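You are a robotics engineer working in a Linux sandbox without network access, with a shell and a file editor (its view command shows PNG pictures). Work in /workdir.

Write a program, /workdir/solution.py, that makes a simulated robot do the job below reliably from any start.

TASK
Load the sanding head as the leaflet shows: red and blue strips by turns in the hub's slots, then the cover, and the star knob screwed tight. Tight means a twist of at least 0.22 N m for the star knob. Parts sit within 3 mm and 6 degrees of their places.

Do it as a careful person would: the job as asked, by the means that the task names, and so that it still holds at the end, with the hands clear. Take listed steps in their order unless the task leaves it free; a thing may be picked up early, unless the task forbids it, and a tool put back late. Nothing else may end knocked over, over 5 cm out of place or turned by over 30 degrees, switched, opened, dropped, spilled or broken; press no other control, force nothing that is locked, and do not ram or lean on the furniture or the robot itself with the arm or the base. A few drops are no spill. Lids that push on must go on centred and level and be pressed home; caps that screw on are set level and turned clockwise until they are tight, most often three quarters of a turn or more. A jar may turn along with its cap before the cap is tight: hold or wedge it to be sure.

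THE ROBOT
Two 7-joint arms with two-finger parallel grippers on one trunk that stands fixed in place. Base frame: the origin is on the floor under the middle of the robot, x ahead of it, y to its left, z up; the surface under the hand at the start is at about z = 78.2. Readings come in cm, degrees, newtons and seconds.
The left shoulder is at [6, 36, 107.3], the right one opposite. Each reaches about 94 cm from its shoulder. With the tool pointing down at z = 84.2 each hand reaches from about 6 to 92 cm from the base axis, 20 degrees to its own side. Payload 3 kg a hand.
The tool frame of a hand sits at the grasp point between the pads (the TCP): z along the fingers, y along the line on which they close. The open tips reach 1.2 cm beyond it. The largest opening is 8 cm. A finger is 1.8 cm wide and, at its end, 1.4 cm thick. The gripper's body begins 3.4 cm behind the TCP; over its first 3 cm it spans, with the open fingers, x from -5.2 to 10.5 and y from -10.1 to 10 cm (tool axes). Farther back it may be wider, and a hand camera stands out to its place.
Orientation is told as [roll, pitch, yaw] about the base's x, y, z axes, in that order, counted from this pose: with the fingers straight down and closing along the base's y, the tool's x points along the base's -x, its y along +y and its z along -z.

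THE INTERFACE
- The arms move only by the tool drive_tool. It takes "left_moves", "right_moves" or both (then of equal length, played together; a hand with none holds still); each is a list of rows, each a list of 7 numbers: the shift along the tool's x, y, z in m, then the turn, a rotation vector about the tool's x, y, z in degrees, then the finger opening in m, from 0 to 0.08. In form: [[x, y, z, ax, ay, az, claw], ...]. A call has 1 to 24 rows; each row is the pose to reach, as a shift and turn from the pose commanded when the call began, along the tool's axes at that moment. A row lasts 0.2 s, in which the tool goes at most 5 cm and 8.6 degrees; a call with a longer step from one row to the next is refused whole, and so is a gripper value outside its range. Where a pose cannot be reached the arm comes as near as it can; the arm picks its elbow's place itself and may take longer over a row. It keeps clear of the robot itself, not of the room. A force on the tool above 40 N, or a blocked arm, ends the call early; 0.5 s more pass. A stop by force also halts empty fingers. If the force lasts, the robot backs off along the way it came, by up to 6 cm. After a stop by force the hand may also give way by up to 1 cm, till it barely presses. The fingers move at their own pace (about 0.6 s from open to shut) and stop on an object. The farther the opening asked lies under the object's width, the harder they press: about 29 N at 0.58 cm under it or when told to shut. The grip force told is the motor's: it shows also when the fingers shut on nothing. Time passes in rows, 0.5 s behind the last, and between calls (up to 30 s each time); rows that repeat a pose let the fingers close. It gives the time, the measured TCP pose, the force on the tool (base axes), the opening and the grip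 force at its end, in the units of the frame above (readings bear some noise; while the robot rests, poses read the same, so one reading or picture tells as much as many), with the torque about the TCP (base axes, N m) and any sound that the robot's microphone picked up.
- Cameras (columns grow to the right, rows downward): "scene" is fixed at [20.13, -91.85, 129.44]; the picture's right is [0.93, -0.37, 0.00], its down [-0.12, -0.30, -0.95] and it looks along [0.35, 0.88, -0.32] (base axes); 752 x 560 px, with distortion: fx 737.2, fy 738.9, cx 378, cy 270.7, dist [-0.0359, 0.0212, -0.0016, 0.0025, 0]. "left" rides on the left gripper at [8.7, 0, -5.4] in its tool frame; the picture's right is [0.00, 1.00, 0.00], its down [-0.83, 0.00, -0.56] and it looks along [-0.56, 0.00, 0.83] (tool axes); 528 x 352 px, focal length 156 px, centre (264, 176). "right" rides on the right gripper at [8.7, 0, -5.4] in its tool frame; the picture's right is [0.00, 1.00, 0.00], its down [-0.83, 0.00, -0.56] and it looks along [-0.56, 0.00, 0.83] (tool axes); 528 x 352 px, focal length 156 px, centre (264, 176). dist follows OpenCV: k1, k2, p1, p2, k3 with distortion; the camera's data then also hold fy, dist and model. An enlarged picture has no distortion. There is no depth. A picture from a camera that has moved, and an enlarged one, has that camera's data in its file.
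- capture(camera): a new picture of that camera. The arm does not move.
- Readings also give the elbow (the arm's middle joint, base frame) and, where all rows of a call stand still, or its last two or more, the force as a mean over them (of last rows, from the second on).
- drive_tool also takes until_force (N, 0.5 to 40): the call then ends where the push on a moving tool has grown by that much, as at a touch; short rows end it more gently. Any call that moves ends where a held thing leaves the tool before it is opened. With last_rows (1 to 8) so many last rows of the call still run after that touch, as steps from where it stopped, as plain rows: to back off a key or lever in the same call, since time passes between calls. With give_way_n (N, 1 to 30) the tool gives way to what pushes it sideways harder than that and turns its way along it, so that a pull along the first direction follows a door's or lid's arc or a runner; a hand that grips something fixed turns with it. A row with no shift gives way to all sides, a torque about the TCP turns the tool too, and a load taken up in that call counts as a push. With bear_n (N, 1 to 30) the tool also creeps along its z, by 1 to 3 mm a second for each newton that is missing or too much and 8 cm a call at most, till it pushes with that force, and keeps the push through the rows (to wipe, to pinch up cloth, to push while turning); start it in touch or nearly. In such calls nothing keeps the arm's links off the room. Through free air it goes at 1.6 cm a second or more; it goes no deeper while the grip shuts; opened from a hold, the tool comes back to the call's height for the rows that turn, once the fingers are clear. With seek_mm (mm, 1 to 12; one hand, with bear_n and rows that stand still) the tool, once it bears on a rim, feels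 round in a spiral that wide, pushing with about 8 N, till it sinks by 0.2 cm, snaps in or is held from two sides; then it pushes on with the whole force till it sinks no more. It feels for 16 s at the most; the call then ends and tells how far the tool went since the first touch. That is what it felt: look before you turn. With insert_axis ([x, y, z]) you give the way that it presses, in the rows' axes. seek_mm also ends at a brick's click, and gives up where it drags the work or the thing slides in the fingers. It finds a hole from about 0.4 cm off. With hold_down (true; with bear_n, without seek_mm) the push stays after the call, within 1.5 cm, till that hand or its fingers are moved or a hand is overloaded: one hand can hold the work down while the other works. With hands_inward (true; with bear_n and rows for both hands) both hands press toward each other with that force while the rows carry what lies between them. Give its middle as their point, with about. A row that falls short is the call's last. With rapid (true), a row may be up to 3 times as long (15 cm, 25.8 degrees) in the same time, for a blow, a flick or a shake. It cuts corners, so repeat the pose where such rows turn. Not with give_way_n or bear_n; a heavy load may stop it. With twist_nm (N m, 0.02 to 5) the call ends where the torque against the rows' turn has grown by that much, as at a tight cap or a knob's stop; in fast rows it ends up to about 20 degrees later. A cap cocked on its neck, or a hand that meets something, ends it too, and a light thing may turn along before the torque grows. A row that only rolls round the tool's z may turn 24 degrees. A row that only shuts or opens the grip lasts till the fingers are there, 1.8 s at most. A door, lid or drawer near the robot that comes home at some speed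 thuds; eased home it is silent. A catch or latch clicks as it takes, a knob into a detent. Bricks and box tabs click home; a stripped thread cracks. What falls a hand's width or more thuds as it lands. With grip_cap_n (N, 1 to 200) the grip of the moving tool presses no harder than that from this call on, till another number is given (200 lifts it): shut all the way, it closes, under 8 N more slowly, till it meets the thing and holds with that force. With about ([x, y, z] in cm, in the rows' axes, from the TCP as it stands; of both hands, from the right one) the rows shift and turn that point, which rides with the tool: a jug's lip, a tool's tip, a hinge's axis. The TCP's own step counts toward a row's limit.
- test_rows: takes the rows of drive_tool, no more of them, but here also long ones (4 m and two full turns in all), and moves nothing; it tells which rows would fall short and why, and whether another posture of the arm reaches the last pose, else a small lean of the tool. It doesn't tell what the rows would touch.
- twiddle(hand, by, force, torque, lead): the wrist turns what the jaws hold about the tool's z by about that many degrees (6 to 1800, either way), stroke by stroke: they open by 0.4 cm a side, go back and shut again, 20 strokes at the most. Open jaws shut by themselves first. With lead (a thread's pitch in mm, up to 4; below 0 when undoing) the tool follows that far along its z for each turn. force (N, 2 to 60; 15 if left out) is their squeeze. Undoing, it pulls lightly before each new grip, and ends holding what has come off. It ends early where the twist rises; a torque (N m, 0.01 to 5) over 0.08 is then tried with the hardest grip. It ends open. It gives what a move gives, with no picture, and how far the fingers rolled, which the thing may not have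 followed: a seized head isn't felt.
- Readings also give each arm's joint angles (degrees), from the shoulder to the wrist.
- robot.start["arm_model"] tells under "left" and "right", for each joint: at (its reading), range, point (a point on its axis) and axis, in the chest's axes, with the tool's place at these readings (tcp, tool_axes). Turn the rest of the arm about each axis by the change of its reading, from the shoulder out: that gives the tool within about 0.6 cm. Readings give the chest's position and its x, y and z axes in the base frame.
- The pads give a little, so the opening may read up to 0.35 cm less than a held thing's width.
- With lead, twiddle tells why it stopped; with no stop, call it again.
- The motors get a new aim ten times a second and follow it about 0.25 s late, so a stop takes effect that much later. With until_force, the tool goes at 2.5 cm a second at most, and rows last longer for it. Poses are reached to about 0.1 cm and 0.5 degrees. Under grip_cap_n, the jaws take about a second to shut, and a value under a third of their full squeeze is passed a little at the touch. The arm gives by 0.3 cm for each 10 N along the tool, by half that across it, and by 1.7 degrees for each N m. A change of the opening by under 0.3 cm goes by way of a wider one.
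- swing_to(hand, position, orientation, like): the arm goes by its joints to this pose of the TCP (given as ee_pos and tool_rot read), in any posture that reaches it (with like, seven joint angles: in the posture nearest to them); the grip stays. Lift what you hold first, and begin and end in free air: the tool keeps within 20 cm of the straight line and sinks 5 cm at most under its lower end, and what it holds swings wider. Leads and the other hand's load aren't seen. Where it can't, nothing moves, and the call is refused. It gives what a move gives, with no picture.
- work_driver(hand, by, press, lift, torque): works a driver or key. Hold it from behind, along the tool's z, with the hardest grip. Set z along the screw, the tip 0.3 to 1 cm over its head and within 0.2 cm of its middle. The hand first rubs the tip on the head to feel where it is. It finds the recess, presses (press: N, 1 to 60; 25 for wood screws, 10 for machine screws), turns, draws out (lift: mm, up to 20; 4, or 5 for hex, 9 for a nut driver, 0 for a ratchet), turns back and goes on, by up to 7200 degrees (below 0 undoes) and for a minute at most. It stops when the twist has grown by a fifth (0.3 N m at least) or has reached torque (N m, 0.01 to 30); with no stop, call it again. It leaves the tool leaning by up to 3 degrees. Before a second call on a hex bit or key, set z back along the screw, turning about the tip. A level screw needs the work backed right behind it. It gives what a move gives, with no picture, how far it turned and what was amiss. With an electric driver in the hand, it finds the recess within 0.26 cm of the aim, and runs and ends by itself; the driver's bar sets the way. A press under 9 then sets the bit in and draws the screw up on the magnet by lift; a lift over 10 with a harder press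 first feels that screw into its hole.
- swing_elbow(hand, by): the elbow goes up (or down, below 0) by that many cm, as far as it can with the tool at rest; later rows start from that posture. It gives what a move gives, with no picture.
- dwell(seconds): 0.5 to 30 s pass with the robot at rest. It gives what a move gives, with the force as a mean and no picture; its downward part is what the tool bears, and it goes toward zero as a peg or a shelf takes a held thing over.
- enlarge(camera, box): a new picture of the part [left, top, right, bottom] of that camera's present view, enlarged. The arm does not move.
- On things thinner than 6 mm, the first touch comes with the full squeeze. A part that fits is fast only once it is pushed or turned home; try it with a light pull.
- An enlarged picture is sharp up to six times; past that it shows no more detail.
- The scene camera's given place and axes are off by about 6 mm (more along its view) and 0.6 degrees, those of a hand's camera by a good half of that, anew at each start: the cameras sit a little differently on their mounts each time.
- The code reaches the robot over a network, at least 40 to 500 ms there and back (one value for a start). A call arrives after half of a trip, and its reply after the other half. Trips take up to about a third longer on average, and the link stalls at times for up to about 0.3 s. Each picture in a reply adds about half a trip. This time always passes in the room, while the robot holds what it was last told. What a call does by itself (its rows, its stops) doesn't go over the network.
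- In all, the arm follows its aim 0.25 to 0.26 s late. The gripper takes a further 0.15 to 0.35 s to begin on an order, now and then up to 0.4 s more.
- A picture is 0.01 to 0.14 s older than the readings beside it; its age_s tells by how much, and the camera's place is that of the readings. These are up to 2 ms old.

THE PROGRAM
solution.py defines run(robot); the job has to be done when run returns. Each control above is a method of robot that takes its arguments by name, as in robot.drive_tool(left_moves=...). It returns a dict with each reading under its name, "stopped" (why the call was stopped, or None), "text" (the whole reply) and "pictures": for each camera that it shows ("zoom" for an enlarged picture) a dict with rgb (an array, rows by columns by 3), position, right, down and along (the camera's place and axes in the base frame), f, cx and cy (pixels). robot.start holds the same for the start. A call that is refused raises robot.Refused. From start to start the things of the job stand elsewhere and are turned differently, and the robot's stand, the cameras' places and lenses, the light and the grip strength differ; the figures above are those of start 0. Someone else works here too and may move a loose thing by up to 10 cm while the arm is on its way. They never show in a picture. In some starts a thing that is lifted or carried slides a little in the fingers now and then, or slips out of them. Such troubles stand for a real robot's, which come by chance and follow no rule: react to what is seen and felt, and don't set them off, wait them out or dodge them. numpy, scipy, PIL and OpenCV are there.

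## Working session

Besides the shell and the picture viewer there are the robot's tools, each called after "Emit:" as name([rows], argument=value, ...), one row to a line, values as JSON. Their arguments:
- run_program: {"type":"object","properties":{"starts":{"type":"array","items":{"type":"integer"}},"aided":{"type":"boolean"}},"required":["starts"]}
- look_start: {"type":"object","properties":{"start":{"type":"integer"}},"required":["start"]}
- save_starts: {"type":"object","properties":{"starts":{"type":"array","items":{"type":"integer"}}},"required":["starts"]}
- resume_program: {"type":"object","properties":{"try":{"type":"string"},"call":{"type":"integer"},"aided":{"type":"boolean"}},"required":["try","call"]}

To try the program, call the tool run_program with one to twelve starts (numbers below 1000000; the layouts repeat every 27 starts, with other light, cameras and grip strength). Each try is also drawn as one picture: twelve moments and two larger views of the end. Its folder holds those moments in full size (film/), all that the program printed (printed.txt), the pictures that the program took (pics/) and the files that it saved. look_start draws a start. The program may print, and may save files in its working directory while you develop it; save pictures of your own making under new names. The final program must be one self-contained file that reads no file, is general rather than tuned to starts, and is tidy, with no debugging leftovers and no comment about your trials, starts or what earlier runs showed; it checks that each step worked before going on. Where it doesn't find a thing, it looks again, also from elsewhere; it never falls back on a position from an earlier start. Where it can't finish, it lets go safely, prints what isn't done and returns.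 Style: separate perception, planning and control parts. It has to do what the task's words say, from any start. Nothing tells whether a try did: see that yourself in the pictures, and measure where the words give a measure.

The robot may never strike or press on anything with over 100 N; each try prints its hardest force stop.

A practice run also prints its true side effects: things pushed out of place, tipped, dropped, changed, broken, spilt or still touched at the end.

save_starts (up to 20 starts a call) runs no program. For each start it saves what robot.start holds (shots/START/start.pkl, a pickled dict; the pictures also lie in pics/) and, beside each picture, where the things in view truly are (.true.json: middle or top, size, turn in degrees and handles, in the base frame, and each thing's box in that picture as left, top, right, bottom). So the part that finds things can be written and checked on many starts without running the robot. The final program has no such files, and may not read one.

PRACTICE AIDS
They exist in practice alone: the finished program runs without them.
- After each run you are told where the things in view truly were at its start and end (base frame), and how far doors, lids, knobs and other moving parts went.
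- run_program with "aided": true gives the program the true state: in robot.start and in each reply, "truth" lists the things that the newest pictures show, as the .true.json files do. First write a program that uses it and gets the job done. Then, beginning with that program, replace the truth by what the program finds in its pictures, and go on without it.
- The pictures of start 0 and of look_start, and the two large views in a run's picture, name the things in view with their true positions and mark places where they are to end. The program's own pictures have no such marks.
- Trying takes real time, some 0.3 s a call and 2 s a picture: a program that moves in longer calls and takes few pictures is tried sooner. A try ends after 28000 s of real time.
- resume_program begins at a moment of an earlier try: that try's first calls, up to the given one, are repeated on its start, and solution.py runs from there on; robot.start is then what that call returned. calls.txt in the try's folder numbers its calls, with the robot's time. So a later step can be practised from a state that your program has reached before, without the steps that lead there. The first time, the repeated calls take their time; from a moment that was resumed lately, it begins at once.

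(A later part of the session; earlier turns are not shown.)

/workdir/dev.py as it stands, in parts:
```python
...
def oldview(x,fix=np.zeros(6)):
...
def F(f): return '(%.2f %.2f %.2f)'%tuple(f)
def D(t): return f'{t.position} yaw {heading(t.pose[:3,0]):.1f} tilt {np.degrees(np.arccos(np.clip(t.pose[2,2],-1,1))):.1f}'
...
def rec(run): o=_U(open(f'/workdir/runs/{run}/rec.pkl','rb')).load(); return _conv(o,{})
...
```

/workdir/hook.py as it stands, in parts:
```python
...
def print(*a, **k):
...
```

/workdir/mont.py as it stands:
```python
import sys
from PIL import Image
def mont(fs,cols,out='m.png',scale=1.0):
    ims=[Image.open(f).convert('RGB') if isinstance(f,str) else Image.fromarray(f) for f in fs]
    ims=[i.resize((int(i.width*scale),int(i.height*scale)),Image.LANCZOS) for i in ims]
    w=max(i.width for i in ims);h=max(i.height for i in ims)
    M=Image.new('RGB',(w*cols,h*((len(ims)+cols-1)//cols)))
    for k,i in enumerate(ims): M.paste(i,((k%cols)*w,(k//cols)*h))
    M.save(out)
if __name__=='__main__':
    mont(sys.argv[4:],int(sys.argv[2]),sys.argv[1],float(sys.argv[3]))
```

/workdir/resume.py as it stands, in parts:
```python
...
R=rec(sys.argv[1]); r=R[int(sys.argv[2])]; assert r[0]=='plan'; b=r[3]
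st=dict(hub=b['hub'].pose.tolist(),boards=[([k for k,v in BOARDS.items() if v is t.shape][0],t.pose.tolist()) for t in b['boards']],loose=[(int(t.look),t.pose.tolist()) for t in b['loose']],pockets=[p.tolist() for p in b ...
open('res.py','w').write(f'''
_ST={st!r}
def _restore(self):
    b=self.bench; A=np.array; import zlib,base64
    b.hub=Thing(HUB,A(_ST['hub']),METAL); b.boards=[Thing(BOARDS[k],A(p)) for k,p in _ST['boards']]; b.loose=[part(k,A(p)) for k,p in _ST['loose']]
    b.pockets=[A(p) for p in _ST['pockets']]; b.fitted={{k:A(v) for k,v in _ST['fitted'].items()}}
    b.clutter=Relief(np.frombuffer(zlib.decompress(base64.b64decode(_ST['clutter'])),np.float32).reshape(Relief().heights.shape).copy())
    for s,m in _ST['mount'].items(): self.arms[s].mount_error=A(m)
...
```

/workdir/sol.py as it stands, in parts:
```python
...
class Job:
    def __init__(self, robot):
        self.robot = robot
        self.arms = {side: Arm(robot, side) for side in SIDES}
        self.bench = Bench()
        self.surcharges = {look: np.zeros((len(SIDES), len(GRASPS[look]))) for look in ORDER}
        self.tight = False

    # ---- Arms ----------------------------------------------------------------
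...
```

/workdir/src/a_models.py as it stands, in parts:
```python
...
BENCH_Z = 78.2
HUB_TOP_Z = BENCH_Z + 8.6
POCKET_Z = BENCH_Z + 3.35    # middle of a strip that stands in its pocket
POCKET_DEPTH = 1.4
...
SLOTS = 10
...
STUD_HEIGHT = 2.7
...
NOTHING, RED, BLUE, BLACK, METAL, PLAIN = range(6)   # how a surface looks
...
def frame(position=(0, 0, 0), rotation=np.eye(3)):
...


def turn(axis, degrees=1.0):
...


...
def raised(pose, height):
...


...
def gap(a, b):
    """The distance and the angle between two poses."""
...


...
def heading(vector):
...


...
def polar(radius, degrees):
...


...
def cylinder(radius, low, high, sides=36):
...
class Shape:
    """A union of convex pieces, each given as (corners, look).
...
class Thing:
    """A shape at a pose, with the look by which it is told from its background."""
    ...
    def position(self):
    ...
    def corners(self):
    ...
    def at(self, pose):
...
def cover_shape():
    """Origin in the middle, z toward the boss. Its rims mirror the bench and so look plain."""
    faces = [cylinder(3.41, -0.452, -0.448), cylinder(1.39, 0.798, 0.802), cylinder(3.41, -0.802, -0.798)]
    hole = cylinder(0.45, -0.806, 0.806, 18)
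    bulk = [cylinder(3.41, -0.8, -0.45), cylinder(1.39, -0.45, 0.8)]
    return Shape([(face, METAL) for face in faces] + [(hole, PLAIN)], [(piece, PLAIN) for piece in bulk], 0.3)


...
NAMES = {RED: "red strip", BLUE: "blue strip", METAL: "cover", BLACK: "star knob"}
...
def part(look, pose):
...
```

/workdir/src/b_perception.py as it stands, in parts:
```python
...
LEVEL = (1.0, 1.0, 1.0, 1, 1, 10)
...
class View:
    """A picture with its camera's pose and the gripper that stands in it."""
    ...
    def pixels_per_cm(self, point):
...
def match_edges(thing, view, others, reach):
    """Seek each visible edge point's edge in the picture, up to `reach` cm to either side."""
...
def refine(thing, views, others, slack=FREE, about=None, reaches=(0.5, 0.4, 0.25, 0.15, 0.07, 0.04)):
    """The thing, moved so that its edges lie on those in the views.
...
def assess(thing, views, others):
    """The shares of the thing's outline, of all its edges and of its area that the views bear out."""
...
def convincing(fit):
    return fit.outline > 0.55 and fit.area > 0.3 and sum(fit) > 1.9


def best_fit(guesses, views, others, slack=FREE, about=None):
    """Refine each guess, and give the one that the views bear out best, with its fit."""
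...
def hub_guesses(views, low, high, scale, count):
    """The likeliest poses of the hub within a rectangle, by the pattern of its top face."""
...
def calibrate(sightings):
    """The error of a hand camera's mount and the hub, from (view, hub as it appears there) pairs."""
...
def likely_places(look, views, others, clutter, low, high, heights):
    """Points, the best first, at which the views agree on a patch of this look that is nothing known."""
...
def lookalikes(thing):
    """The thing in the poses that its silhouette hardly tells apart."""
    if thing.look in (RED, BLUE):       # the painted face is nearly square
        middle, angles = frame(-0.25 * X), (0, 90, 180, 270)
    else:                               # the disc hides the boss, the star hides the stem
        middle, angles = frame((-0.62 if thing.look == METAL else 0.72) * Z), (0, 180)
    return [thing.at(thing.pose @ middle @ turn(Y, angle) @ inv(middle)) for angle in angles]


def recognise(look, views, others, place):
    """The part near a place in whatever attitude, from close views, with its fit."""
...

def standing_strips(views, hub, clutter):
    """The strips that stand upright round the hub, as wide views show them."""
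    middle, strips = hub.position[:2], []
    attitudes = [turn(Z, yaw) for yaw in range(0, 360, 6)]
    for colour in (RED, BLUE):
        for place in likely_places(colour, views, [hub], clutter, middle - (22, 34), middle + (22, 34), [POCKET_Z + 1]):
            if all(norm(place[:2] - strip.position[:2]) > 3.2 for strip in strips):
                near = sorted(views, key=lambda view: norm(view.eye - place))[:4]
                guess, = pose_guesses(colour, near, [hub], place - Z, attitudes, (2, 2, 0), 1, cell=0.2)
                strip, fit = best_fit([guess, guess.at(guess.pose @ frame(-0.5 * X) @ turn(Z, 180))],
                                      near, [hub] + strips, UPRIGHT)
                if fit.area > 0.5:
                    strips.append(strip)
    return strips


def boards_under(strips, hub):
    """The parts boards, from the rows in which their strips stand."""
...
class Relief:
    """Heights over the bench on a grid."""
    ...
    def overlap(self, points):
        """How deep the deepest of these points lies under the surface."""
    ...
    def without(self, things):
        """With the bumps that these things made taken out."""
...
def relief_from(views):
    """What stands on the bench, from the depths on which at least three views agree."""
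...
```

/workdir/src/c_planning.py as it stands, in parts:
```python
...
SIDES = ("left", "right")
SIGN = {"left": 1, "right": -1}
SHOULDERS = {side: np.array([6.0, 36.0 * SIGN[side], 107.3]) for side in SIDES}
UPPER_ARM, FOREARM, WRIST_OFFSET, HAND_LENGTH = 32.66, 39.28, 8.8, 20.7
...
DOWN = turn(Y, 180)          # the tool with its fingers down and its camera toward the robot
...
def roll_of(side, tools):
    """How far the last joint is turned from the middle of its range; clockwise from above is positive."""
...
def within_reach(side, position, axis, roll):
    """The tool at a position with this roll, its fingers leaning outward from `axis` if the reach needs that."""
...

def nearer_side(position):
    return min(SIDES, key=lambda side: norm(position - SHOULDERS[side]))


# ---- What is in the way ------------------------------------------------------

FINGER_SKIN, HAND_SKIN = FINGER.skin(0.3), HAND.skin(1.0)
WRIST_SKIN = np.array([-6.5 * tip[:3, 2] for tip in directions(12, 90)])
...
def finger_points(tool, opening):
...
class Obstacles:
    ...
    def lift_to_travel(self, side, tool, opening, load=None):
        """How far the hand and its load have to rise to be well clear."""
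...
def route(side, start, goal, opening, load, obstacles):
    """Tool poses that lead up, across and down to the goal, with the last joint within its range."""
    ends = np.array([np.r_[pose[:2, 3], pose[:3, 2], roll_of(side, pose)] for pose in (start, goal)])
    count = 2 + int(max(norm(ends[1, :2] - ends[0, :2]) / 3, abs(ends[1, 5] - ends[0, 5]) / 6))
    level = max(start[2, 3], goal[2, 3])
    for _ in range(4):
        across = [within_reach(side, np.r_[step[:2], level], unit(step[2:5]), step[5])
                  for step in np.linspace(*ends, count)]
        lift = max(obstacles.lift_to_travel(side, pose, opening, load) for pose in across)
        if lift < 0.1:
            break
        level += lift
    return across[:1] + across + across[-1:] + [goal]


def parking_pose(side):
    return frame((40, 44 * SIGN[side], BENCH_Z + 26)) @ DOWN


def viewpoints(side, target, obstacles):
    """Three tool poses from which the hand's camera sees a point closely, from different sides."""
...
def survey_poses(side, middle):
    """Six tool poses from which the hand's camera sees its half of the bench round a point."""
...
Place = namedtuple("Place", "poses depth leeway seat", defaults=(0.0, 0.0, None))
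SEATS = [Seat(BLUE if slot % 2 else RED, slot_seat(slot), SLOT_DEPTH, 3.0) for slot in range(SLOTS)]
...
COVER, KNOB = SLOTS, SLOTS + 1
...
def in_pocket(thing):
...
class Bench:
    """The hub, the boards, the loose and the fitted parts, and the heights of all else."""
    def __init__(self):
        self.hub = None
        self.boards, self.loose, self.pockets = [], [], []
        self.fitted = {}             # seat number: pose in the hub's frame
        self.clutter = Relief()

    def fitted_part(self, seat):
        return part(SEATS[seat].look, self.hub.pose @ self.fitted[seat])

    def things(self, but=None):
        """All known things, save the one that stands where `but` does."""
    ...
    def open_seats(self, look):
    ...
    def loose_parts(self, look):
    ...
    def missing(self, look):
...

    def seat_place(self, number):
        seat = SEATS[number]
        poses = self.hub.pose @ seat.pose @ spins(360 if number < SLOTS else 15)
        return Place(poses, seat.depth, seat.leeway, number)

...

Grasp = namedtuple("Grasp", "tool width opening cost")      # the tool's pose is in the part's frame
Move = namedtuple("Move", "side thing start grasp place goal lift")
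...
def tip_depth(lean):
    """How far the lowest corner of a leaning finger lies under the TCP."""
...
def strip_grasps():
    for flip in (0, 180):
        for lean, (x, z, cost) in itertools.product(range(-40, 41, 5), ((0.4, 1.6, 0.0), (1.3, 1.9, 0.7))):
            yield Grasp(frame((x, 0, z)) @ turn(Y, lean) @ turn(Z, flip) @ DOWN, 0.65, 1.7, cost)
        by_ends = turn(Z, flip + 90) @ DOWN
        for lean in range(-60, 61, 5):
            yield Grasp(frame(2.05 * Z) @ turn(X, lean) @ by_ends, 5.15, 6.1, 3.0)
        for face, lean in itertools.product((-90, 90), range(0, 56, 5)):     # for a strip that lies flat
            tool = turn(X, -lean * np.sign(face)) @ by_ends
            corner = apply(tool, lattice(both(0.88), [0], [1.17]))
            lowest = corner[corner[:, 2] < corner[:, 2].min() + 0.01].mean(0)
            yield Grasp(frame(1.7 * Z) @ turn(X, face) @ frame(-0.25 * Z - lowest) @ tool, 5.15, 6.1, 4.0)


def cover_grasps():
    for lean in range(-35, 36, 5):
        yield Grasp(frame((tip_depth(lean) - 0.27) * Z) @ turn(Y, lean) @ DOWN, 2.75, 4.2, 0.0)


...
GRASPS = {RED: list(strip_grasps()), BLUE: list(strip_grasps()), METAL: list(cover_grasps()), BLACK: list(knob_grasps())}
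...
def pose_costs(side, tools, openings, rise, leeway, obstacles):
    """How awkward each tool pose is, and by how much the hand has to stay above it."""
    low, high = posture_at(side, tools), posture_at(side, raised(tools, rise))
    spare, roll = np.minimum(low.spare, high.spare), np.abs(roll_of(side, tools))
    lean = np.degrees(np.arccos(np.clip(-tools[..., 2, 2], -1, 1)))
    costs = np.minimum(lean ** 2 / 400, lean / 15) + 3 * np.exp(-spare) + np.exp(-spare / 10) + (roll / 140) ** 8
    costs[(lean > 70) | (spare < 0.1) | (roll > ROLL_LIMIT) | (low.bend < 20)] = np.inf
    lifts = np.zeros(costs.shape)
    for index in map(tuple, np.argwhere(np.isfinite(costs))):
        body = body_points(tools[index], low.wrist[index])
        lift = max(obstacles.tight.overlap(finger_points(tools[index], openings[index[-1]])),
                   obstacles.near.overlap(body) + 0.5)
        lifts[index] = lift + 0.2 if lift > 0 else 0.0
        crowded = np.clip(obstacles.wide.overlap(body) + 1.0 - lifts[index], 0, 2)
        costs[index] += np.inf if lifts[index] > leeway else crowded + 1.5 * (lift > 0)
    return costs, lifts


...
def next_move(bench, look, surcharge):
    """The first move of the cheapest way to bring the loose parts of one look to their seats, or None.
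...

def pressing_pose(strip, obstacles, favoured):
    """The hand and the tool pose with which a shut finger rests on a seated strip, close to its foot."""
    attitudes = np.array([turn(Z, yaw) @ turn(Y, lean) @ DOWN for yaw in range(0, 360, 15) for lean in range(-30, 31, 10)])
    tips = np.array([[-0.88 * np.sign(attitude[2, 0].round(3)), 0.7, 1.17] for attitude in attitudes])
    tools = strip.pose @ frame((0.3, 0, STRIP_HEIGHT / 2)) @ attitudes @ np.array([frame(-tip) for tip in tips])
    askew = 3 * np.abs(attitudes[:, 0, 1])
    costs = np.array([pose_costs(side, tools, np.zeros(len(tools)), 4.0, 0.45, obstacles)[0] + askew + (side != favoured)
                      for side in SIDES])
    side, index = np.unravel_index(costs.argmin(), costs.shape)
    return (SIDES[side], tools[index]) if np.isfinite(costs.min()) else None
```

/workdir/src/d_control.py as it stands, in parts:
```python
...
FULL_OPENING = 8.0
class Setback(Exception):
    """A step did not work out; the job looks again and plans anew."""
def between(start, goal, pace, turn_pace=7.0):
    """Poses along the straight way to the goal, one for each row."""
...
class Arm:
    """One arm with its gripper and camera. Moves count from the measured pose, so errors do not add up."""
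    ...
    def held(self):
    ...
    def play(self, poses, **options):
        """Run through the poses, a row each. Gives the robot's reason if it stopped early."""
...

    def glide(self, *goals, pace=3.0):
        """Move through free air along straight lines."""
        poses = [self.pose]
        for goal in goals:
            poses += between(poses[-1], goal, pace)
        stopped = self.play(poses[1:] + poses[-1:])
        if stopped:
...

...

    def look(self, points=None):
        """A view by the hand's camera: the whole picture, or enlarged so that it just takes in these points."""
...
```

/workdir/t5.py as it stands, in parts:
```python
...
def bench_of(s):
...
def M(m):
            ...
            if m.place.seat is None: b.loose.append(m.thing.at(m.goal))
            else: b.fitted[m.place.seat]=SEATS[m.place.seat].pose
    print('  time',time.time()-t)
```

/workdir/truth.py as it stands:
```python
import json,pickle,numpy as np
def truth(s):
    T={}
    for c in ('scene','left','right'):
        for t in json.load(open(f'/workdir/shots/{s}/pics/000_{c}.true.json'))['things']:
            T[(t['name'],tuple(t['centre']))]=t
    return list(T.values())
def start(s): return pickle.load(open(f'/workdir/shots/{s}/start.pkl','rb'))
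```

View /workdir/m.png

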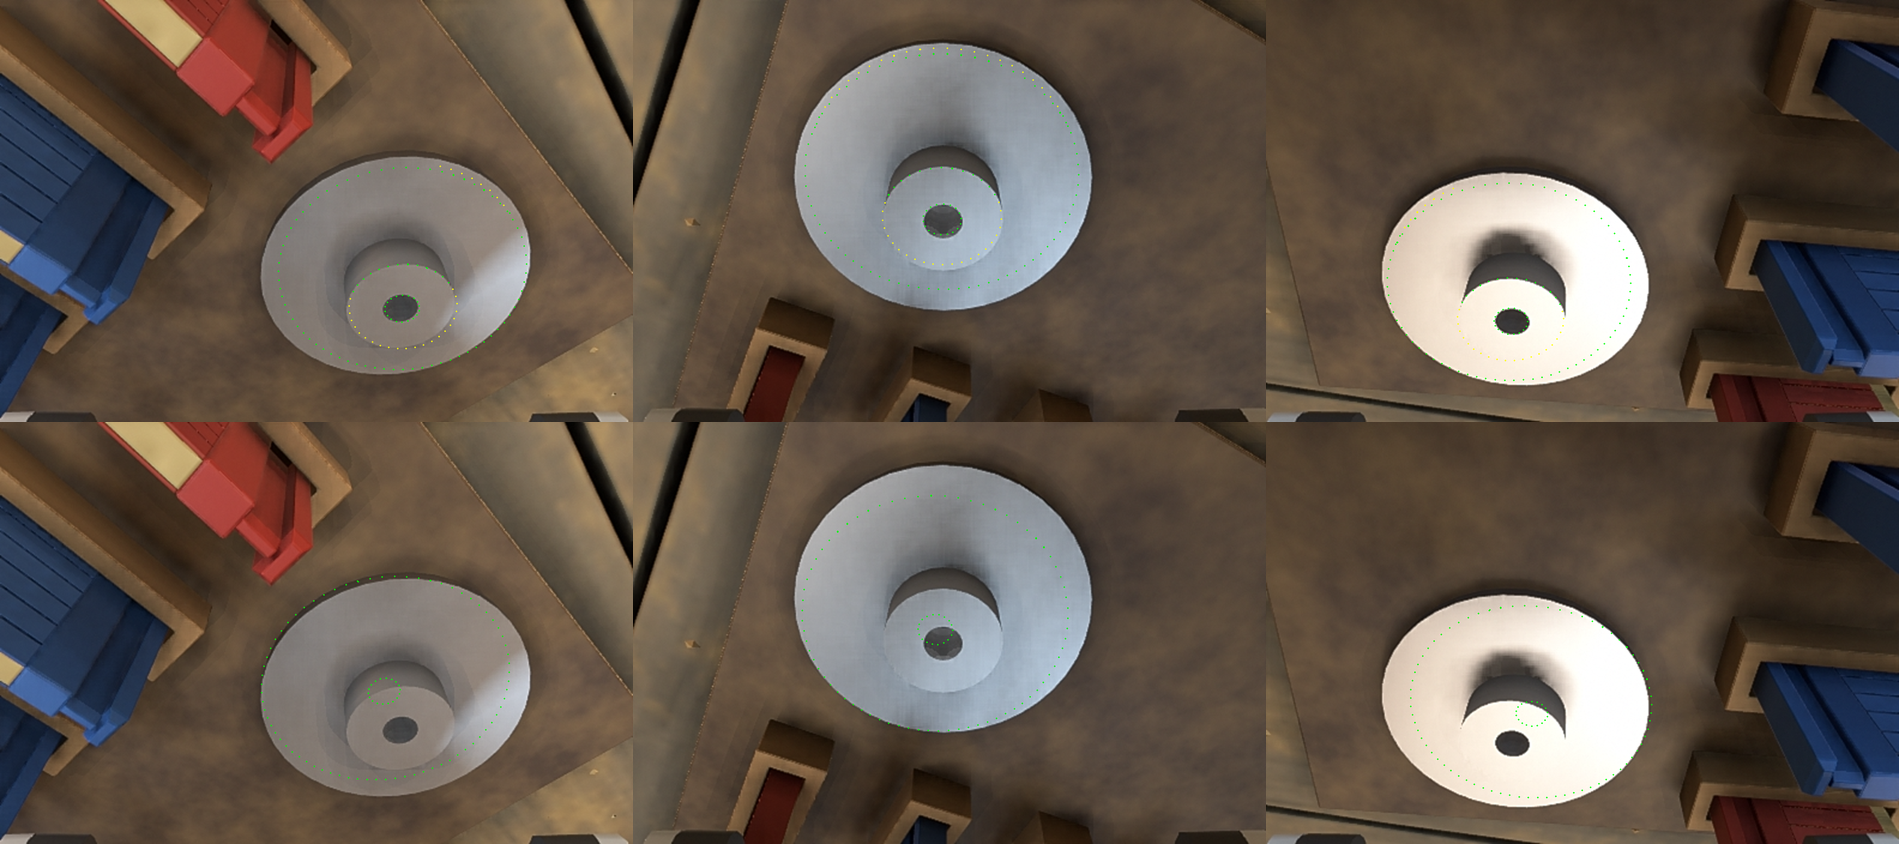

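```bash
cd /workdir; cat > tune.py <<'E'
from dev import *
R=rec('008_start2'); look,V,oth,place=R[14][3]
o=pickle.load(open('runs/004_start2/out.pkl','rb')); fx=pickle.load(open('fix2b.pkl','rb'))
V=V+[oldview(x,fx['left']) for x in o if x[0]=='part' and x[1]=='left']
def cover(r,z,b,h):
    faces = [cylinder(r, z-.002, z+.002), cylinder(b, 0.798, 0.802), cylinder(r, -0.802, -0.798)]
    hole = cylinder(h, -0.806, 0.806, 18)
    bulk = [cylinder(r, -0.8, z), cylinder(b, z, 0.8)]
    return Shape([(face, METAL) for face in faces] + [(hole, PLAIN)], [(piece, PLAIN) for piece in bulk], 0.3)
pose=frame((63.05,24.1,79.9))
def cost(p):
    c=[]; S=cover(*p)
    for v in V:
        t=refine(Thing(S,pose,METAL),[v],[],(1,1,.001,.01,.01,10),reaches=(0.2,0.1,0.05))
        m=match_edges(t,v,[],0.2); c+=list(np.where(m.found,np.minimum(np.abs(m.offsets)/v.pixels_per_cm(t.position),.1),.1))
    return np.mean(c),t
p=np.array([3.7,-.45,1.4,.45]); b,t=cost(p)
for st in (.04,.02,.02,.01,.005):
    for i in range(len(p)):
        for d in (st,-st):
            while True:
                q=p.copy(); q[i]+=d; c,u=cost(q)
                if c<b: p,b,t=q,c,u
                else: break
print(p.round(3).tolist(),b)
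for v in V: u=refine(t,[v],[]); print(D(u),F(assess(u,[v],[])))
E
python3 tune.py
```

```text
[3.705, -0.405, 1.4, 0.455] 0.020309405114178503
[63.1  24.03 79.9 ] yaw 0.3 tilt 0.1 (1.00 0.98 1.00)
[63.12 24.07 79.9 ] yaw -0.5 tilt 0.3 (0.99 0.91 1.00)
[63.14 24.05 79.95] yaw 0.5 tilt 0.3 (1.00 0.88 1.00)
[63.11 24.05 79.9 ] yaw -0.3 tilt 0.1 (1.00 1.00 1.00)
[63.09 24.04 79.89] yaw 0.3 tilt 0.0 (1.00 1.00 1.00)
[63.09 24.08 79.87] yaw 0.2 tilt 0.2 (1.00 0.98 0.98)
[63.12 24.07 79.91] yaw -0.6 tilt 0.3 (1.00 0.96 1.00)
```

```bash
cd /workdir; python3 - <<'E'
s=open('src/a_models.py').read()
s=s.replace("faces = [cylinder(3.41, -0.452, -0.448), cylinder(1.39, 0.798, 0.802), cylinder(3.41, -0.802, -0.798)]","faces = [cylinder(3.7, -0.402, -0.398), cylinder(1.4, 0.798, 0.802), cylinder(3.7, -0.802, -0.798)]")
s=s.replace("bulk = [cylinder(3.41, -0.8, -0.45), cylinder(1.39, -0.45, 0.8)]","bulk = [cylinder(3.7, -0.8, -0.4), cylinder(1.4, -0.4, 0.8)]")
open('src/a_models.py','w').write(s)
s=open('src/b_perception.py').read()
s=s.replace("return fit.outline > 0.55 and fit.area > 0.3 and sum(fit) > 1.9","return fit.outline > 0.55 and sum(fit) > 1.7")
s=s.replace("(-0.62 if thing.look","(-0.6 if thing.look")
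open('src/b_perception.py','w').write(s)
s=open('src/c_planning.py').read()
s=s.replace('''Grasp = namedtuple("Grasp", "tool width opening cost")      # the tool's pose is in the part's frame''','''# The tool's pose is in the part's frame; `grazing` fingers go down until they touch what the part lies on.
Grasp = namedtuple("Grasp", "tool width opening cost grazing", defaults=(False,))''')
s=s.replace("frame(-0.25 * Z - lowest) @ tool, 5.15, 6.1, 4.0)","frame(-0.2 * Z - lowest) @ tool, 5.15, 6.1, 5.0, True)")
s=s.replace("(tip_depth(lean) - 0.27)","(tip_depth(lean) - 0.18)")
s=s.replace('''        lift = max(obstacles.tight.overlap(finger_points(tools[index], openings[index[-1]])),
                   obstacles.near.overlap(body) + 0.5)
        lifts[index] = lift + 0.2 if lift > 0 else 0.0
        crowded = np.clip(obstacles.wide.overlap(body) + 1.0 - lifts[index], 0, 2)
        costs[index] += np.inf if lifts[index] > leeway else crowded + 1.5 * (lift > 0)
''','''        lift = max(0.0, obstacles.tight.overlap(finger_points(tools[index], openings[index[-1]])))
        clear = lift <= leeway and obstacles.near.overlap(body) + 0.4 < lift
        costs[index] += np.clip(obstacles.wide.overlap(body) + 1.0 - lift, 0, 2) if clear else np.inf
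        lifts[index] = lift
''')
s=s.replace("5.15, 6.1, 3.0)","5.15, 6.1, 3.0)")
open('src/c_planning.py','w').write(s)
s=open('src/d_control.py').read()
a=s.index('    def glide('); b=s.index('    def look(')
s=s[:a]+'''    def glide(self, *goals, pace=3.5):
        """Move through free air along straight lines."""
        poses = self._through((goal, pace) for goal in goals)
        stopped = self.play(poses)
        if stopped:
            raise Setback(f"the {self.side} arm was stopped: {stopped}")

    def _through(self, legs):
        poses = [self.pose]
        for goal, pace in legs:
            poses += between(poses[-1], goal, pace)
        return poses[1:] + poses[-1:]

    def travel(self, goal, obstacles, opening=None):
        """Go up, across and down to a pose; empty fingers take the new opening once they are clear."""
        if opening is not None:
            lift = obstacles.lift_to_travel(self.side, self.pose, max(opening, self.width))
            if lift > 0.8:
                self.rise(lift)
            self.opening = opening
        self.glide(*route(self.side, self.pose, goal, max(self.opening, self.width), self.load, obstacles))

    def rise(self, height):
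        self.glide(raised(self.pose, height), pace=1.2)

    def feel(self, legs, force):
        """Move along (pose, pace) legs until the tool meets something; tells whether it did."""
        return self.play(self._through(legs), until_force=force) is not None

    def seek_hole(self):
        """Feel round for the hole on whose rim the held part stands."""
        self.play([self.pose] * 2, bear_n=8, seek_mm=4, insert_axis=(-self.pose[2, :3]).tolist())

    def twist(self, degrees, pace, **options):
        """Roll about the tool's axis, clockwise seen from behind; gives the robot's reason if it stopped early."""
        count = math.ceil(abs(degrees) / pace)
        return self.play([self.pose @ turn(Z, degrees * (k + 1) / count) for k in range(count)], **options)

    def open_to(self, opening):
        self.load, self.opening = None, opening
        self.play([self.pose])

'''+s[b:]
open('src/d_control.py','w').write(s)
E
cat > src/e_job.py <<'E'


# =============================================================================
# The job
# =============================================================================

ORDER = (RED, BLUE, METAL, BLACK)
HOVER = 4.5                  # the hand looks at a part from this far above its grasp
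SEATED = 0.18                # a part this close above its seat counts as home
TIGHT_NM = 0.36              # well over the 0.22 N m that count as tight
STROKE = 240                 # a whole number of the knob's lobes


def round_about(point, radius):
    return point + np.column_stack([polar(radius, np.arange(0, 360, 30)), np.zeros(12)])


class Job:
    def __init__(self, robot):
        self.robot = robot
        self.arms = {side: Arm(robot, side) for side in SIDES}
        self.bench = Bench()
        self.busy_side = SIDES[0]
        self.tight = False

    # ---- Arms ----------------------------------------------------------------

    def park(self, arm):
        if gap(arm.pose, parking_pose(arm.side))[0] > 2:
            arm.travel(parking_pose(arm.side, arm.pose), self.bench.obstacles())

    def engage(self, side):
        """The arm on this side, with the other one out of its way."""
        self.busy_side = side
        for arm in self.arms.values():
            if arm.side != side:
                self.park(arm)
        return self.arms[side]

    def sides(self):
        return sorted(SIDES, key=lambda side: side != self.busy_side)

    # ---- Looking -------------------------------------------------------------

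    def views_round(self, side, point, radius):
        arm, obstacles = self.engage(side), self.bench.obstacles()
        poses = viewpoints(side, point, obstacles)
        for pose in poses[::-1] if roll_of(side, arm.pose) > 0 else poses:
            arm.travel(pose, obstacles, FULL_OPENING)
            yield arm.look(round_about(point, radius))

    def wide_views(self, middle, sides):
        views, obstacles = [], self.bench.obstacles()
        for side in sides:
            arm = self.engage(side)
            for pose in survey_poses(side, middle):
                arm.travel(pose, obstacles, FULL_OPENING)
                views.append(arm.look())
        return views

    def calibrate_on_hub(self, side):
        """Measure the hub and the error of this hand's camera together; tells whether the hub is there."""
        middle, sightings = self.bench.hub.position, []
        for view in self.views_round(side, middle, 5.5):
            hub, fit = best_fit(hub_guesses([view], middle[:2] - 3, middle[:2] + 3, 10, 1), [view], [], LEVEL)
            if fit.outline < 0.6:
                return False
            sightings.append((view, hub))
        self.arms[side].mount_error, self.bench.hub, _ = calibrate(sightings)
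        return True

    def find_hub(self):
        views = [View(self.robot.start["pictures"][side]) for side in SIDES]
        for ahead in (60, 72, 50):
            for guess in hub_guesses(views, (40, -40), (90, 40), 5, 2):
                self.bench.hub = guess
                if all(self.calibrate_on_hub(side) for side in self.sides()):
                    return
            views = self.wide_views((ahead, 0), self.sides())
        raise Setback("the hub was not found")

    def survey(self):
        """Find the strips, the boards, the cover and the knob, and the heights of all else."""
        bench = self.bench
        views = self.wide_views(bench.hub.position, self.sides())
        bench.loose = standing_strips(views, bench.hub)
        bench.boards = boards_under(bench.loose, bench.hub)
        bench.clutter = relief_from(views).without(bench.things())
        self.overview = views

    def seek(self, look, views):
        """Look closely wherever the wide views hint at a missing part."""
        bench = self.bench
        middle = bench.hub.position[:2]
        heights = BENCH_Z + np.array([0.6, 1.4, 2.4, 3.5, 5.0, 7.0, 9.3])
        places = likely_places(look, views, bench.things(), bench.clutter, middle - (36, 50), middle + (22, 50), heights)
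        for place in [place for place in places if reachable(place)][:3]:
            if bench.missing(look):
                close = list(self.views_round(nearer_side(place), place, 6.0))
                thing, fit = recognise(look, close, bench.things(), place)
                if convincing(fit):
                    bench.loose.append(thing)
                    bench.clutter = bench.clutter.without([thing])

    def search(self, look):
        """Find a missing part: by the first overview, then by new ones from other places."""
        self.seek(look, self.overview if look in (METAL, BLACK) and look not in self.sought else [])
        self.sought.add(look)
        for shift, side in itertools.product((0, -14, 5), self.sides()):
            if self.bench.missing(look):
                self.seek(look, self.wide_views(self.bench.hub.position + shift * X, [side]))

    sought = set()

    def track_hub(self, views, extra=()):
        """Bring the hub's pose up to date from views of its face, or of the cover on it."""
        bench = self.bench
        mark = bench.fitted_part(COVER) if COVER in bench.fitted else bench.hub
        seen, fit = best_fit([mark], views, bench.things(but=mark) + list(extra), (1, 1, 0.03, 0.1, 0.1, 5))
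        if fit.outline < 0.6:
            raise Setback("the hub is not where it was")
        yaw = heading((seen if mark is bench.hub else bench.hub).pose[:3, 0])
        bench.hub = bench.hub.at(frame((*seen.position[:2], HUB_TOP_Z)) @ turn(Z, yaw))

    def track_load(self, arm, view):
        """Bring the held part's pose in the fingers up to date."""
        seen, fit = best_fit([arm.held], [view], self.bench.things(), (0.3, 0.05, 0.3, 0.3, 1.0, 0.3), arm.pose)
        if convincing(fit):
            arm.load = seen.at(inv(arm.pose) @ seen.pose)

    def check_seat(self, number, views):
        """Note whether a seat holds its part, and how far above home it stands."""
        bench, seat = self.bench, SEATS[number]
        bench.fitted.pop(number, None)
        home = bench.hub.pose @ seat.pose
        guesses = [part(seat.look, raised(home, height)) for height in np.arange(0, seat.depth, 0.6)]
        seen, fit = best_fit(guesses, views, bench.things(), (0.03, 0.03, 0.5, 0.3, 0.3, 2))
        if convincing(fit):
            height = seen.position[2] - home[2, 3]
            bench.fitted[number] = height if height > SEATED else 0.0

    def inspect_head(self, seats):
        views = list(self.views_round(self.busy_side, self.bench.hub.position, 8.5))
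        self.track_hub(views)
        for number in seats:
            self.check_seat(number, views)

    # ---- Taking a part up and putting it down ----------------------------------

    def pick(self, arm, move):
        bench, grasp, name = self.bench, move.grasp, NAMES[move.thing.look]
        expected = move.thing.at(move.start)
        arm.travel(raised(move.start @ grasp.tool, HOVER), bench.obstacles(), grasp.opening)
        bench.loose.remove(move.thing)
        axes = frame(expected.position) @ turn(Z, heading(arm.pose[:3, 1]))
        thing, fit = best_fit([expected], [arm.look(expected.corners)], bench.things(), (1, 1, 0.03, 0.3, 2, 15), axes)
        if not convincing(fit):
            raise Setback(f"the {name} is not where it was")
        if thing.look == METAL:
            thing = thing.at(frame(thing.position, move.start[:3, :3]))
        bench.note_pocket(thing)
        tool = thing.pose @ grasp.tool
        arm.feel([(raised(tool, 2.8), 0.5), (raised(tool, 0.3), 0.45), (raised(tool, -0.4 * grasp.grazing), 0.15)], 4.0)
        if arm.pose[2, 3] > tool[2, 3] + 0.3:
            raise Setback(f"the fingers met something above the {name}")
        in_hand = inv(grasp.tool)
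        in_hand[[0, 2], 3] = (inv(arm.pose) @ thing.pose)[[0, 2], 3]
        arm.open_to(0.0)
        if abs(arm.width - grasp.width) > 0.35:
            arm.open_to(grasp.opening)
            raise Setback(f"the fingers did not close on the {name}")
        arm.load = thing.at(in_hand)
        arm.rise(2.4)

    def aim(self, arm, place, goal):
        """Look at the held part and at its seat; gives the tool pose at which the part would be home."""
        if place.seat is None:
            self.track_load(arm, arm.look(arm.held.corners))
        else:
            view = arm.look(np.concatenate([arm.held.corners, round_about(self.bench.hub.position, 3.7)]))
            self.track_load(arm, view)
            self.track_hub([view], [arm.held])
            home = self.bench.hub.pose @ SEATS[place.seat].pose
            goal = home if place.seat < SLOTS else frame(home[:3, 3], goal[:3, :3])
        return goal @ inv(arm.load.pose)

    def put(self, arm, place, goal, lift=0.0):
        """Lower the held part into a place, until it is home or the fingers are `lift` short of that."""
        name = NAMES[arm.load.look]
        above = place.depth + (1.0 if place.seat in (COVER, KNOB) else STUD_HEIGHT + 0.6)
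        arm.travel(raised(goal @ inv(arm.load.pose), above), self.bench.obstacles())
        tool = self.aim(arm, place, goal)
        arm.glide(raised(tool, place.depth + 0.35), pace=1.0)
        stages = [(place.depth - 0.6, 0.15), (lift + 0.35, 0.4)] * (place.depth > 1) + [(-0.35, 0.15)] * (lift == 0)

        def height():
            return arm.pose[2, 3] - tool[2, 3]

        def lower():
            arm.feel([(raised(tool, level), pace) for level, pace in stages if level < height()], 7.0)

        lower()
        if place.depth > 1 and height() > place.depth - 0.6:
            arm.seek_hole()
            lower()
        if height() > max(0.4, place.depth - 1.5):
            raise Setback(f"the {name} did not go into its place")

    def let_go(self, arm, grasp):
        arm.open_to(grasp.opening)
        arm.rise(HOVER)

    def look_at_seat(self, arm, number):
        home = part(SEATS[number].look, self.bench.hub.pose @ SEATS[number].pose)
        self.check_seat(number, [arm.look(np.concatenate([home.corners, home.corners + 2.5 * Z]))])

    def press_home(self, number):
        """Push down a strip that sticks in its slot."""
        bench = self.bench
        side, tool = pressing_pose(bench, number, self.busy_side)
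        arm = self.engage(side)
        arm.travel(raised(tool, bench.fitted[number] + 1.0), bench.obstacles(), 0.0)
        arm.feel([(raised(tool, -0.3), 0.25)], 12.0)
        arm.rise(HOVER)
        self.inspect_head([number])

    def transfer(self, move):
        arm, seat = self.engage(move.side), move.place.seat
        try:
            self.pick(arm, move)
            self.put(arm, move.place, move.goal, move.lift)
            if seat == KNOB:
                self.screw_tight(arm, move.grasp)
        except Setback:
            self.recover(arm, move)
            raise
        self.let_go(arm, move.grasp)
        if seat is None:
            self.bench.loose.append(move.thing.at(move.goal))
        elif seat == KNOB:
            self.bench.fitted[KNOB] = 0.0
        else:
            self.look_at_seat(arm, seat)
            if seat not in self.bench.fitted:
                self.inspect_head([seat])

    def recover(self, arm, move):
        """After a setback: put a part that is still held back, and note where one that is not may be."""
        bench = self.bench
        if arm.load:
            self.put(arm, Place(move.start[None], POCKET_DEPTH * in_pocket(move.thing)), move.start)
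            self.let_go(arm, move.grasp)
            bench.loose.append(move.thing)
        elif arm.opening == 0:
            over_start, over_goal = (norm((pose @ move.grasp.tool - arm.pose)[:2, 3]) < 3 for pose in (move.start, move.goal))
            if over_start:
                bench.loose.append(move.thing)
            elif over_goal and move.place.seat not in (None, KNOB):
                self.inspect_head([move.place.seat])

    # ---- The knob --------------------------------------------------------------

    def screw_tight(self, arm, grasp):
        for _ in range(20):
            if arm.twist(max(10, 125 - roll_of(arm.side, arm.pose)), 11, bear_n=5, twist_nm=0.15):
                break
            knob = arm.load
            arm.open_to(grasp.opening)
            arm.twist(-STROKE, 22)
            arm.open_to(0.0)
            arm.load = knob
        arm.twist(24, 2, bear_n=20, twist_nm=TIGHT_NM)

    # ---- All in order ------------------------------------------------------------

    def fit_all(self, look):
        """Bring all parts of one look to their seats."""
        bench = self.bench
        surcharge = np.zeros((len(SIDES), len(GRASPS[look])))
        for _ in range(3 * len(bench.open_seats(look)) + 10):
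            sticking = [number for number, height in bench.fitted.items() if number < SLOTS and height > 0]
            if not sticking and not bench.open_seats(look):
                return
            move = None
            try:
                if sticking:
                    self.press_home(sticking[0])
                    continue
                self.search(look)
                move = next_move(bench, look, surcharge)
                if move is None:
                    break
                self.transfer(move)
            except Setback as setback:
                print(f"Setback: {setback}.")
        raise Setback(f"no way was found to fit the {NAMES[look]}")

    def work(self):
        self.find_hub()
        self.survey()
        for look in ORDER:
            self.fit_all(look)

    def finish(self):
        for side in self.sides():
            self.park(self.arms[side])


def run(robot):
    job = Job(robot)
    try:
        job.work()
    except (Setback, robot.Refused) as reason:
        print(f"Giving up: {reason}.")
    job.finish()
E
python3 - <<'E'
import re
s=open('/workdir/src/c_planning.py').read()
s=s.replace('''def parking_pose(side):
    return frame((40, 44 * SIGN[side], BENCH_Z + 26)) @ DOWN
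''','''def parking_pose(side, tool=DOWN):
    """Out of the other arm's way, with a roll not far from that of this tool pose."""
    return within_reach(side, np.array([40, 44 * SIGN[side], BENCH_Z + 26]), -Z, np.clip(roll_of(side, tool), -60, 60))
''')
s=s.replace('''def nearer_side(position):
    return min(SIDES, key=lambda side: norm(position - SHOULDERS[side]))
''','''def nearer_side(position):
    return min(SIDES, key=lambda side: norm(position - SHOULDERS[side]))


def reachable(position):
    return norm(position - SHOULDERS[nearer_side(position)]) < UPPER_ARM + FOREARM + HAND_LENGTH + 1
''')
s=s.replace("self.fitted = {}             # seat number: pose in the hub's frame","self.fitted = {}             # seat number: how far above home its part stands")
s=s.replace("self.hub.pose @ self.fitted[seat])","raised(self.hub.pose @ SEATS[seat].pose, self.fitted[seat]))")
s=s.replace('''    def seat_place(self, number):''','''    def note_pocket(self, thing):
        if in_pocket(thing) and all(norm(pose[:3, 3] - thing.position) > 2 for pose in self.pockets):
            self.pockets.append(frame((*thing.position[:2], POCKET_Z)) @ turn(Z, heading(thing.pose[:3, 0])))

    def seat_place(self, number):''')
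s=s.replace('''def pressing_pose(strip, obstacles, favoured):
    """The hand and the tool pose with which a shut finger rests on a seated strip, close to its foot."""
''','''def pressing_pose(bench, seat, favoured):
    """The hand and the tool pose with which a shut finger rests on a seated strip, close to its foot."""
    home, obstacles = bench.hub.pose @ SEATS[seat].pose, bench.obstacles(but=bench.fitted_part(seat))
''').replace("tools = strip.pose @ frame((0.3","tools = home @ frame((0.3").replace("return (SIDES[side], tools[index]) if np.isfinite(costs.min()) else None","return SIDES[side], tools[index]")
s=s.replace("return across[:1] + across + across[-1:] + [goal]","""climbs, sinks = (int(level > pose[2, 3] + 1.5) for pose in (start, goal))      # a repeated pose keeps a corner sharp
    return across[:1] * climbs + across + across[-1:] * sinks + [goal]""")
open('/workdir/src/c_planning.py','w').write(s)
s=open('/workdir/src/b_perception.py').read()
s=s.replace("def standing_strips(views, hub, clutter):","def standing_strips(views, hub):").replace("likely_places(colour, views, [hub], clutter, middle","likely_places(colour, views, [hub], Relief(), middle")
open('/workdir/src/b_perception.py','w').write(s)
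s=open('/workdir/src/e_job.py').read()
s=s.replace('''        self.seek(look, self.overview if look in (METAL, BLACK) and look not in self.sought else [])
''','''        if self.bench.missing(look) and look not in self.sought and self.overview:
            self.seek(look, self.overview)
''').replace('''
    sought = set()
''','').replace("        self.tight = False\n","        self.overview, self.sought = [], set()\n        self.tight = False\n")
open('/workdir/src/e_job.py','w').write(s)
s=open('/workdir/resume.py').read()
s=s.replace("fitted={int(k):v.tolist()","fitted={int(k):float(v)").replace("b.fitted={{k:A(v) for k,v in _ST['fitted'].items()}}","b.fitted=dict(_ST['fitted'])")
open('/workdir/resume.py','w').write(s)
s=open('/workdir/t5.py').read()
s=s.replace("b.fitted[m.place.seat]=SEATS[m.place.seat].pose","b.fitted[m.place.seat]=0.0")
open('/workdir/t5.py','w').write(s)
E
./build.sh hook.py; cat > t6.py <<'E'
from t5 import *
for s in (17,7):
  b=bench_of(s); k=b.loose_parts(BLACK)[0]; print([t for t in truth(s) if 'knob' in t['name']])
  for yaw in range(0,360,60):
    b=bench_of(s); b.fitted={i:0. for i in range(11)}; tilt=90 if s==17 else 59
    k2=part(BLACK,frame(k.position)@turn(Z,yaw)@turn(X,tilt)); k2=k2.at(raised(k2.pose,78.2-k2.corners[:,2].min())); b.loose=[k2]; t=time.time(); print(yaw,k2.position)
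    for _ in range(5):
        m=next_move(b,BLACK,np.zeros((2,len(GRASPS[BLACK]))))
        if m is None: print('   NONE'); break
        print('  ',M(m),D(m.thing.at(m.goal))); b.loose=[m.thing.at(m.goal)]
        if m.place.seat: break
    print('   ',time.time()-t)
E
python3 t6.py
```

```text
[{'name': 'star knob', 'centre': [76.7, -38.7, 80.0], 'size': [4.1, 3.6, 2.6], 'yaw': -169.0, 'tilt': 90, 'foot_top_z': [77.3, 82.6], 'box': [207, 172, 222, 188]}]
0 [ 76.7  -38.7   80.07]
   r w4.0 c1.0 (77,-39)->[52.5 -8.  79.5] lean 35/55 lift 0.0 sp 7.2/26.2 [52.5 -8.  79.5] yaw 120.0 tilt 0.0
   r w3.5 c0.0 (52,-8)->11 lean 0/0 lift 0.0 sp 26.0/7.2 [72.5 -5.  90.6] yaw 75.0 tilt 0.0
    1.5568933486938477
60 [ 76.7  -38.7   80.07]
   NONE
    1.0418970584869385
120 [ 76.7  -38.7   80.07]
   NONE
    1.025878667831421
180 [ 76.7  -38.7   80.07]
   NONE
    1.0348808765411377
240 [ 76.7  -38.7   80.07]
   NONE
    1.0347046852111816
300 [ 76.7  -38.7   80.07]
   NONE
    1.014420509338379
[{'name': 'star knob', 'centre': [58.6, -35.6, 79.7], 'size': [4.1, 3.6, 2.6], 'yaw': 137.0, 'tilt': 59, 'foot_top_z': [76.8, 82.7], 'box': [213, 107, 227, 126]}]
0 [ 58.6  -35.6   79.73]
   r w4.0 c1.0 (59,-36)->[47.5 -8.  79.5] lean 14/45 lift 0.0 sp 26.8/29.7 [47.5 -8.  79.5] yaw 120.0 tilt 0.0
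   r w3.5 c0.0 (48,-8)->11 lean 0/0 lift 0.0 sp 30.2/11.7 [67.5 -5.  90.6] yaw 75.0 tilt 0.0
    1.5497410297393799
60 [ 58.6  -35.6   79.73]
   NONE
    1.04404616355896
120 [ 58.6  -35.6   79.73]
   NONE
    1.0776472091674805
180 [ 58.6  -35.6   79.73]
   r w4.0 c1.0 (59,-36)->[47.5 -8.  79.5] lean 44/15 lift 0.0 sp 22.8/29.4 [47.5 -8.  79.5] yaw 90.0 tilt 0.0
   r w3.5 c0.0 (48,-8)->11 lean 0/0 lift 0.0 sp 30.2/11.7 [67.5 -5.  90.6] yaw 75.0 tilt 0.0
    1.6083455085754395
240 [ 58.6  -35.6   79.73]
   NONE
    1.0755252838134766
300 [ 58.6  -35.6   79.73]
   NONE
    1.0980815887451172
```

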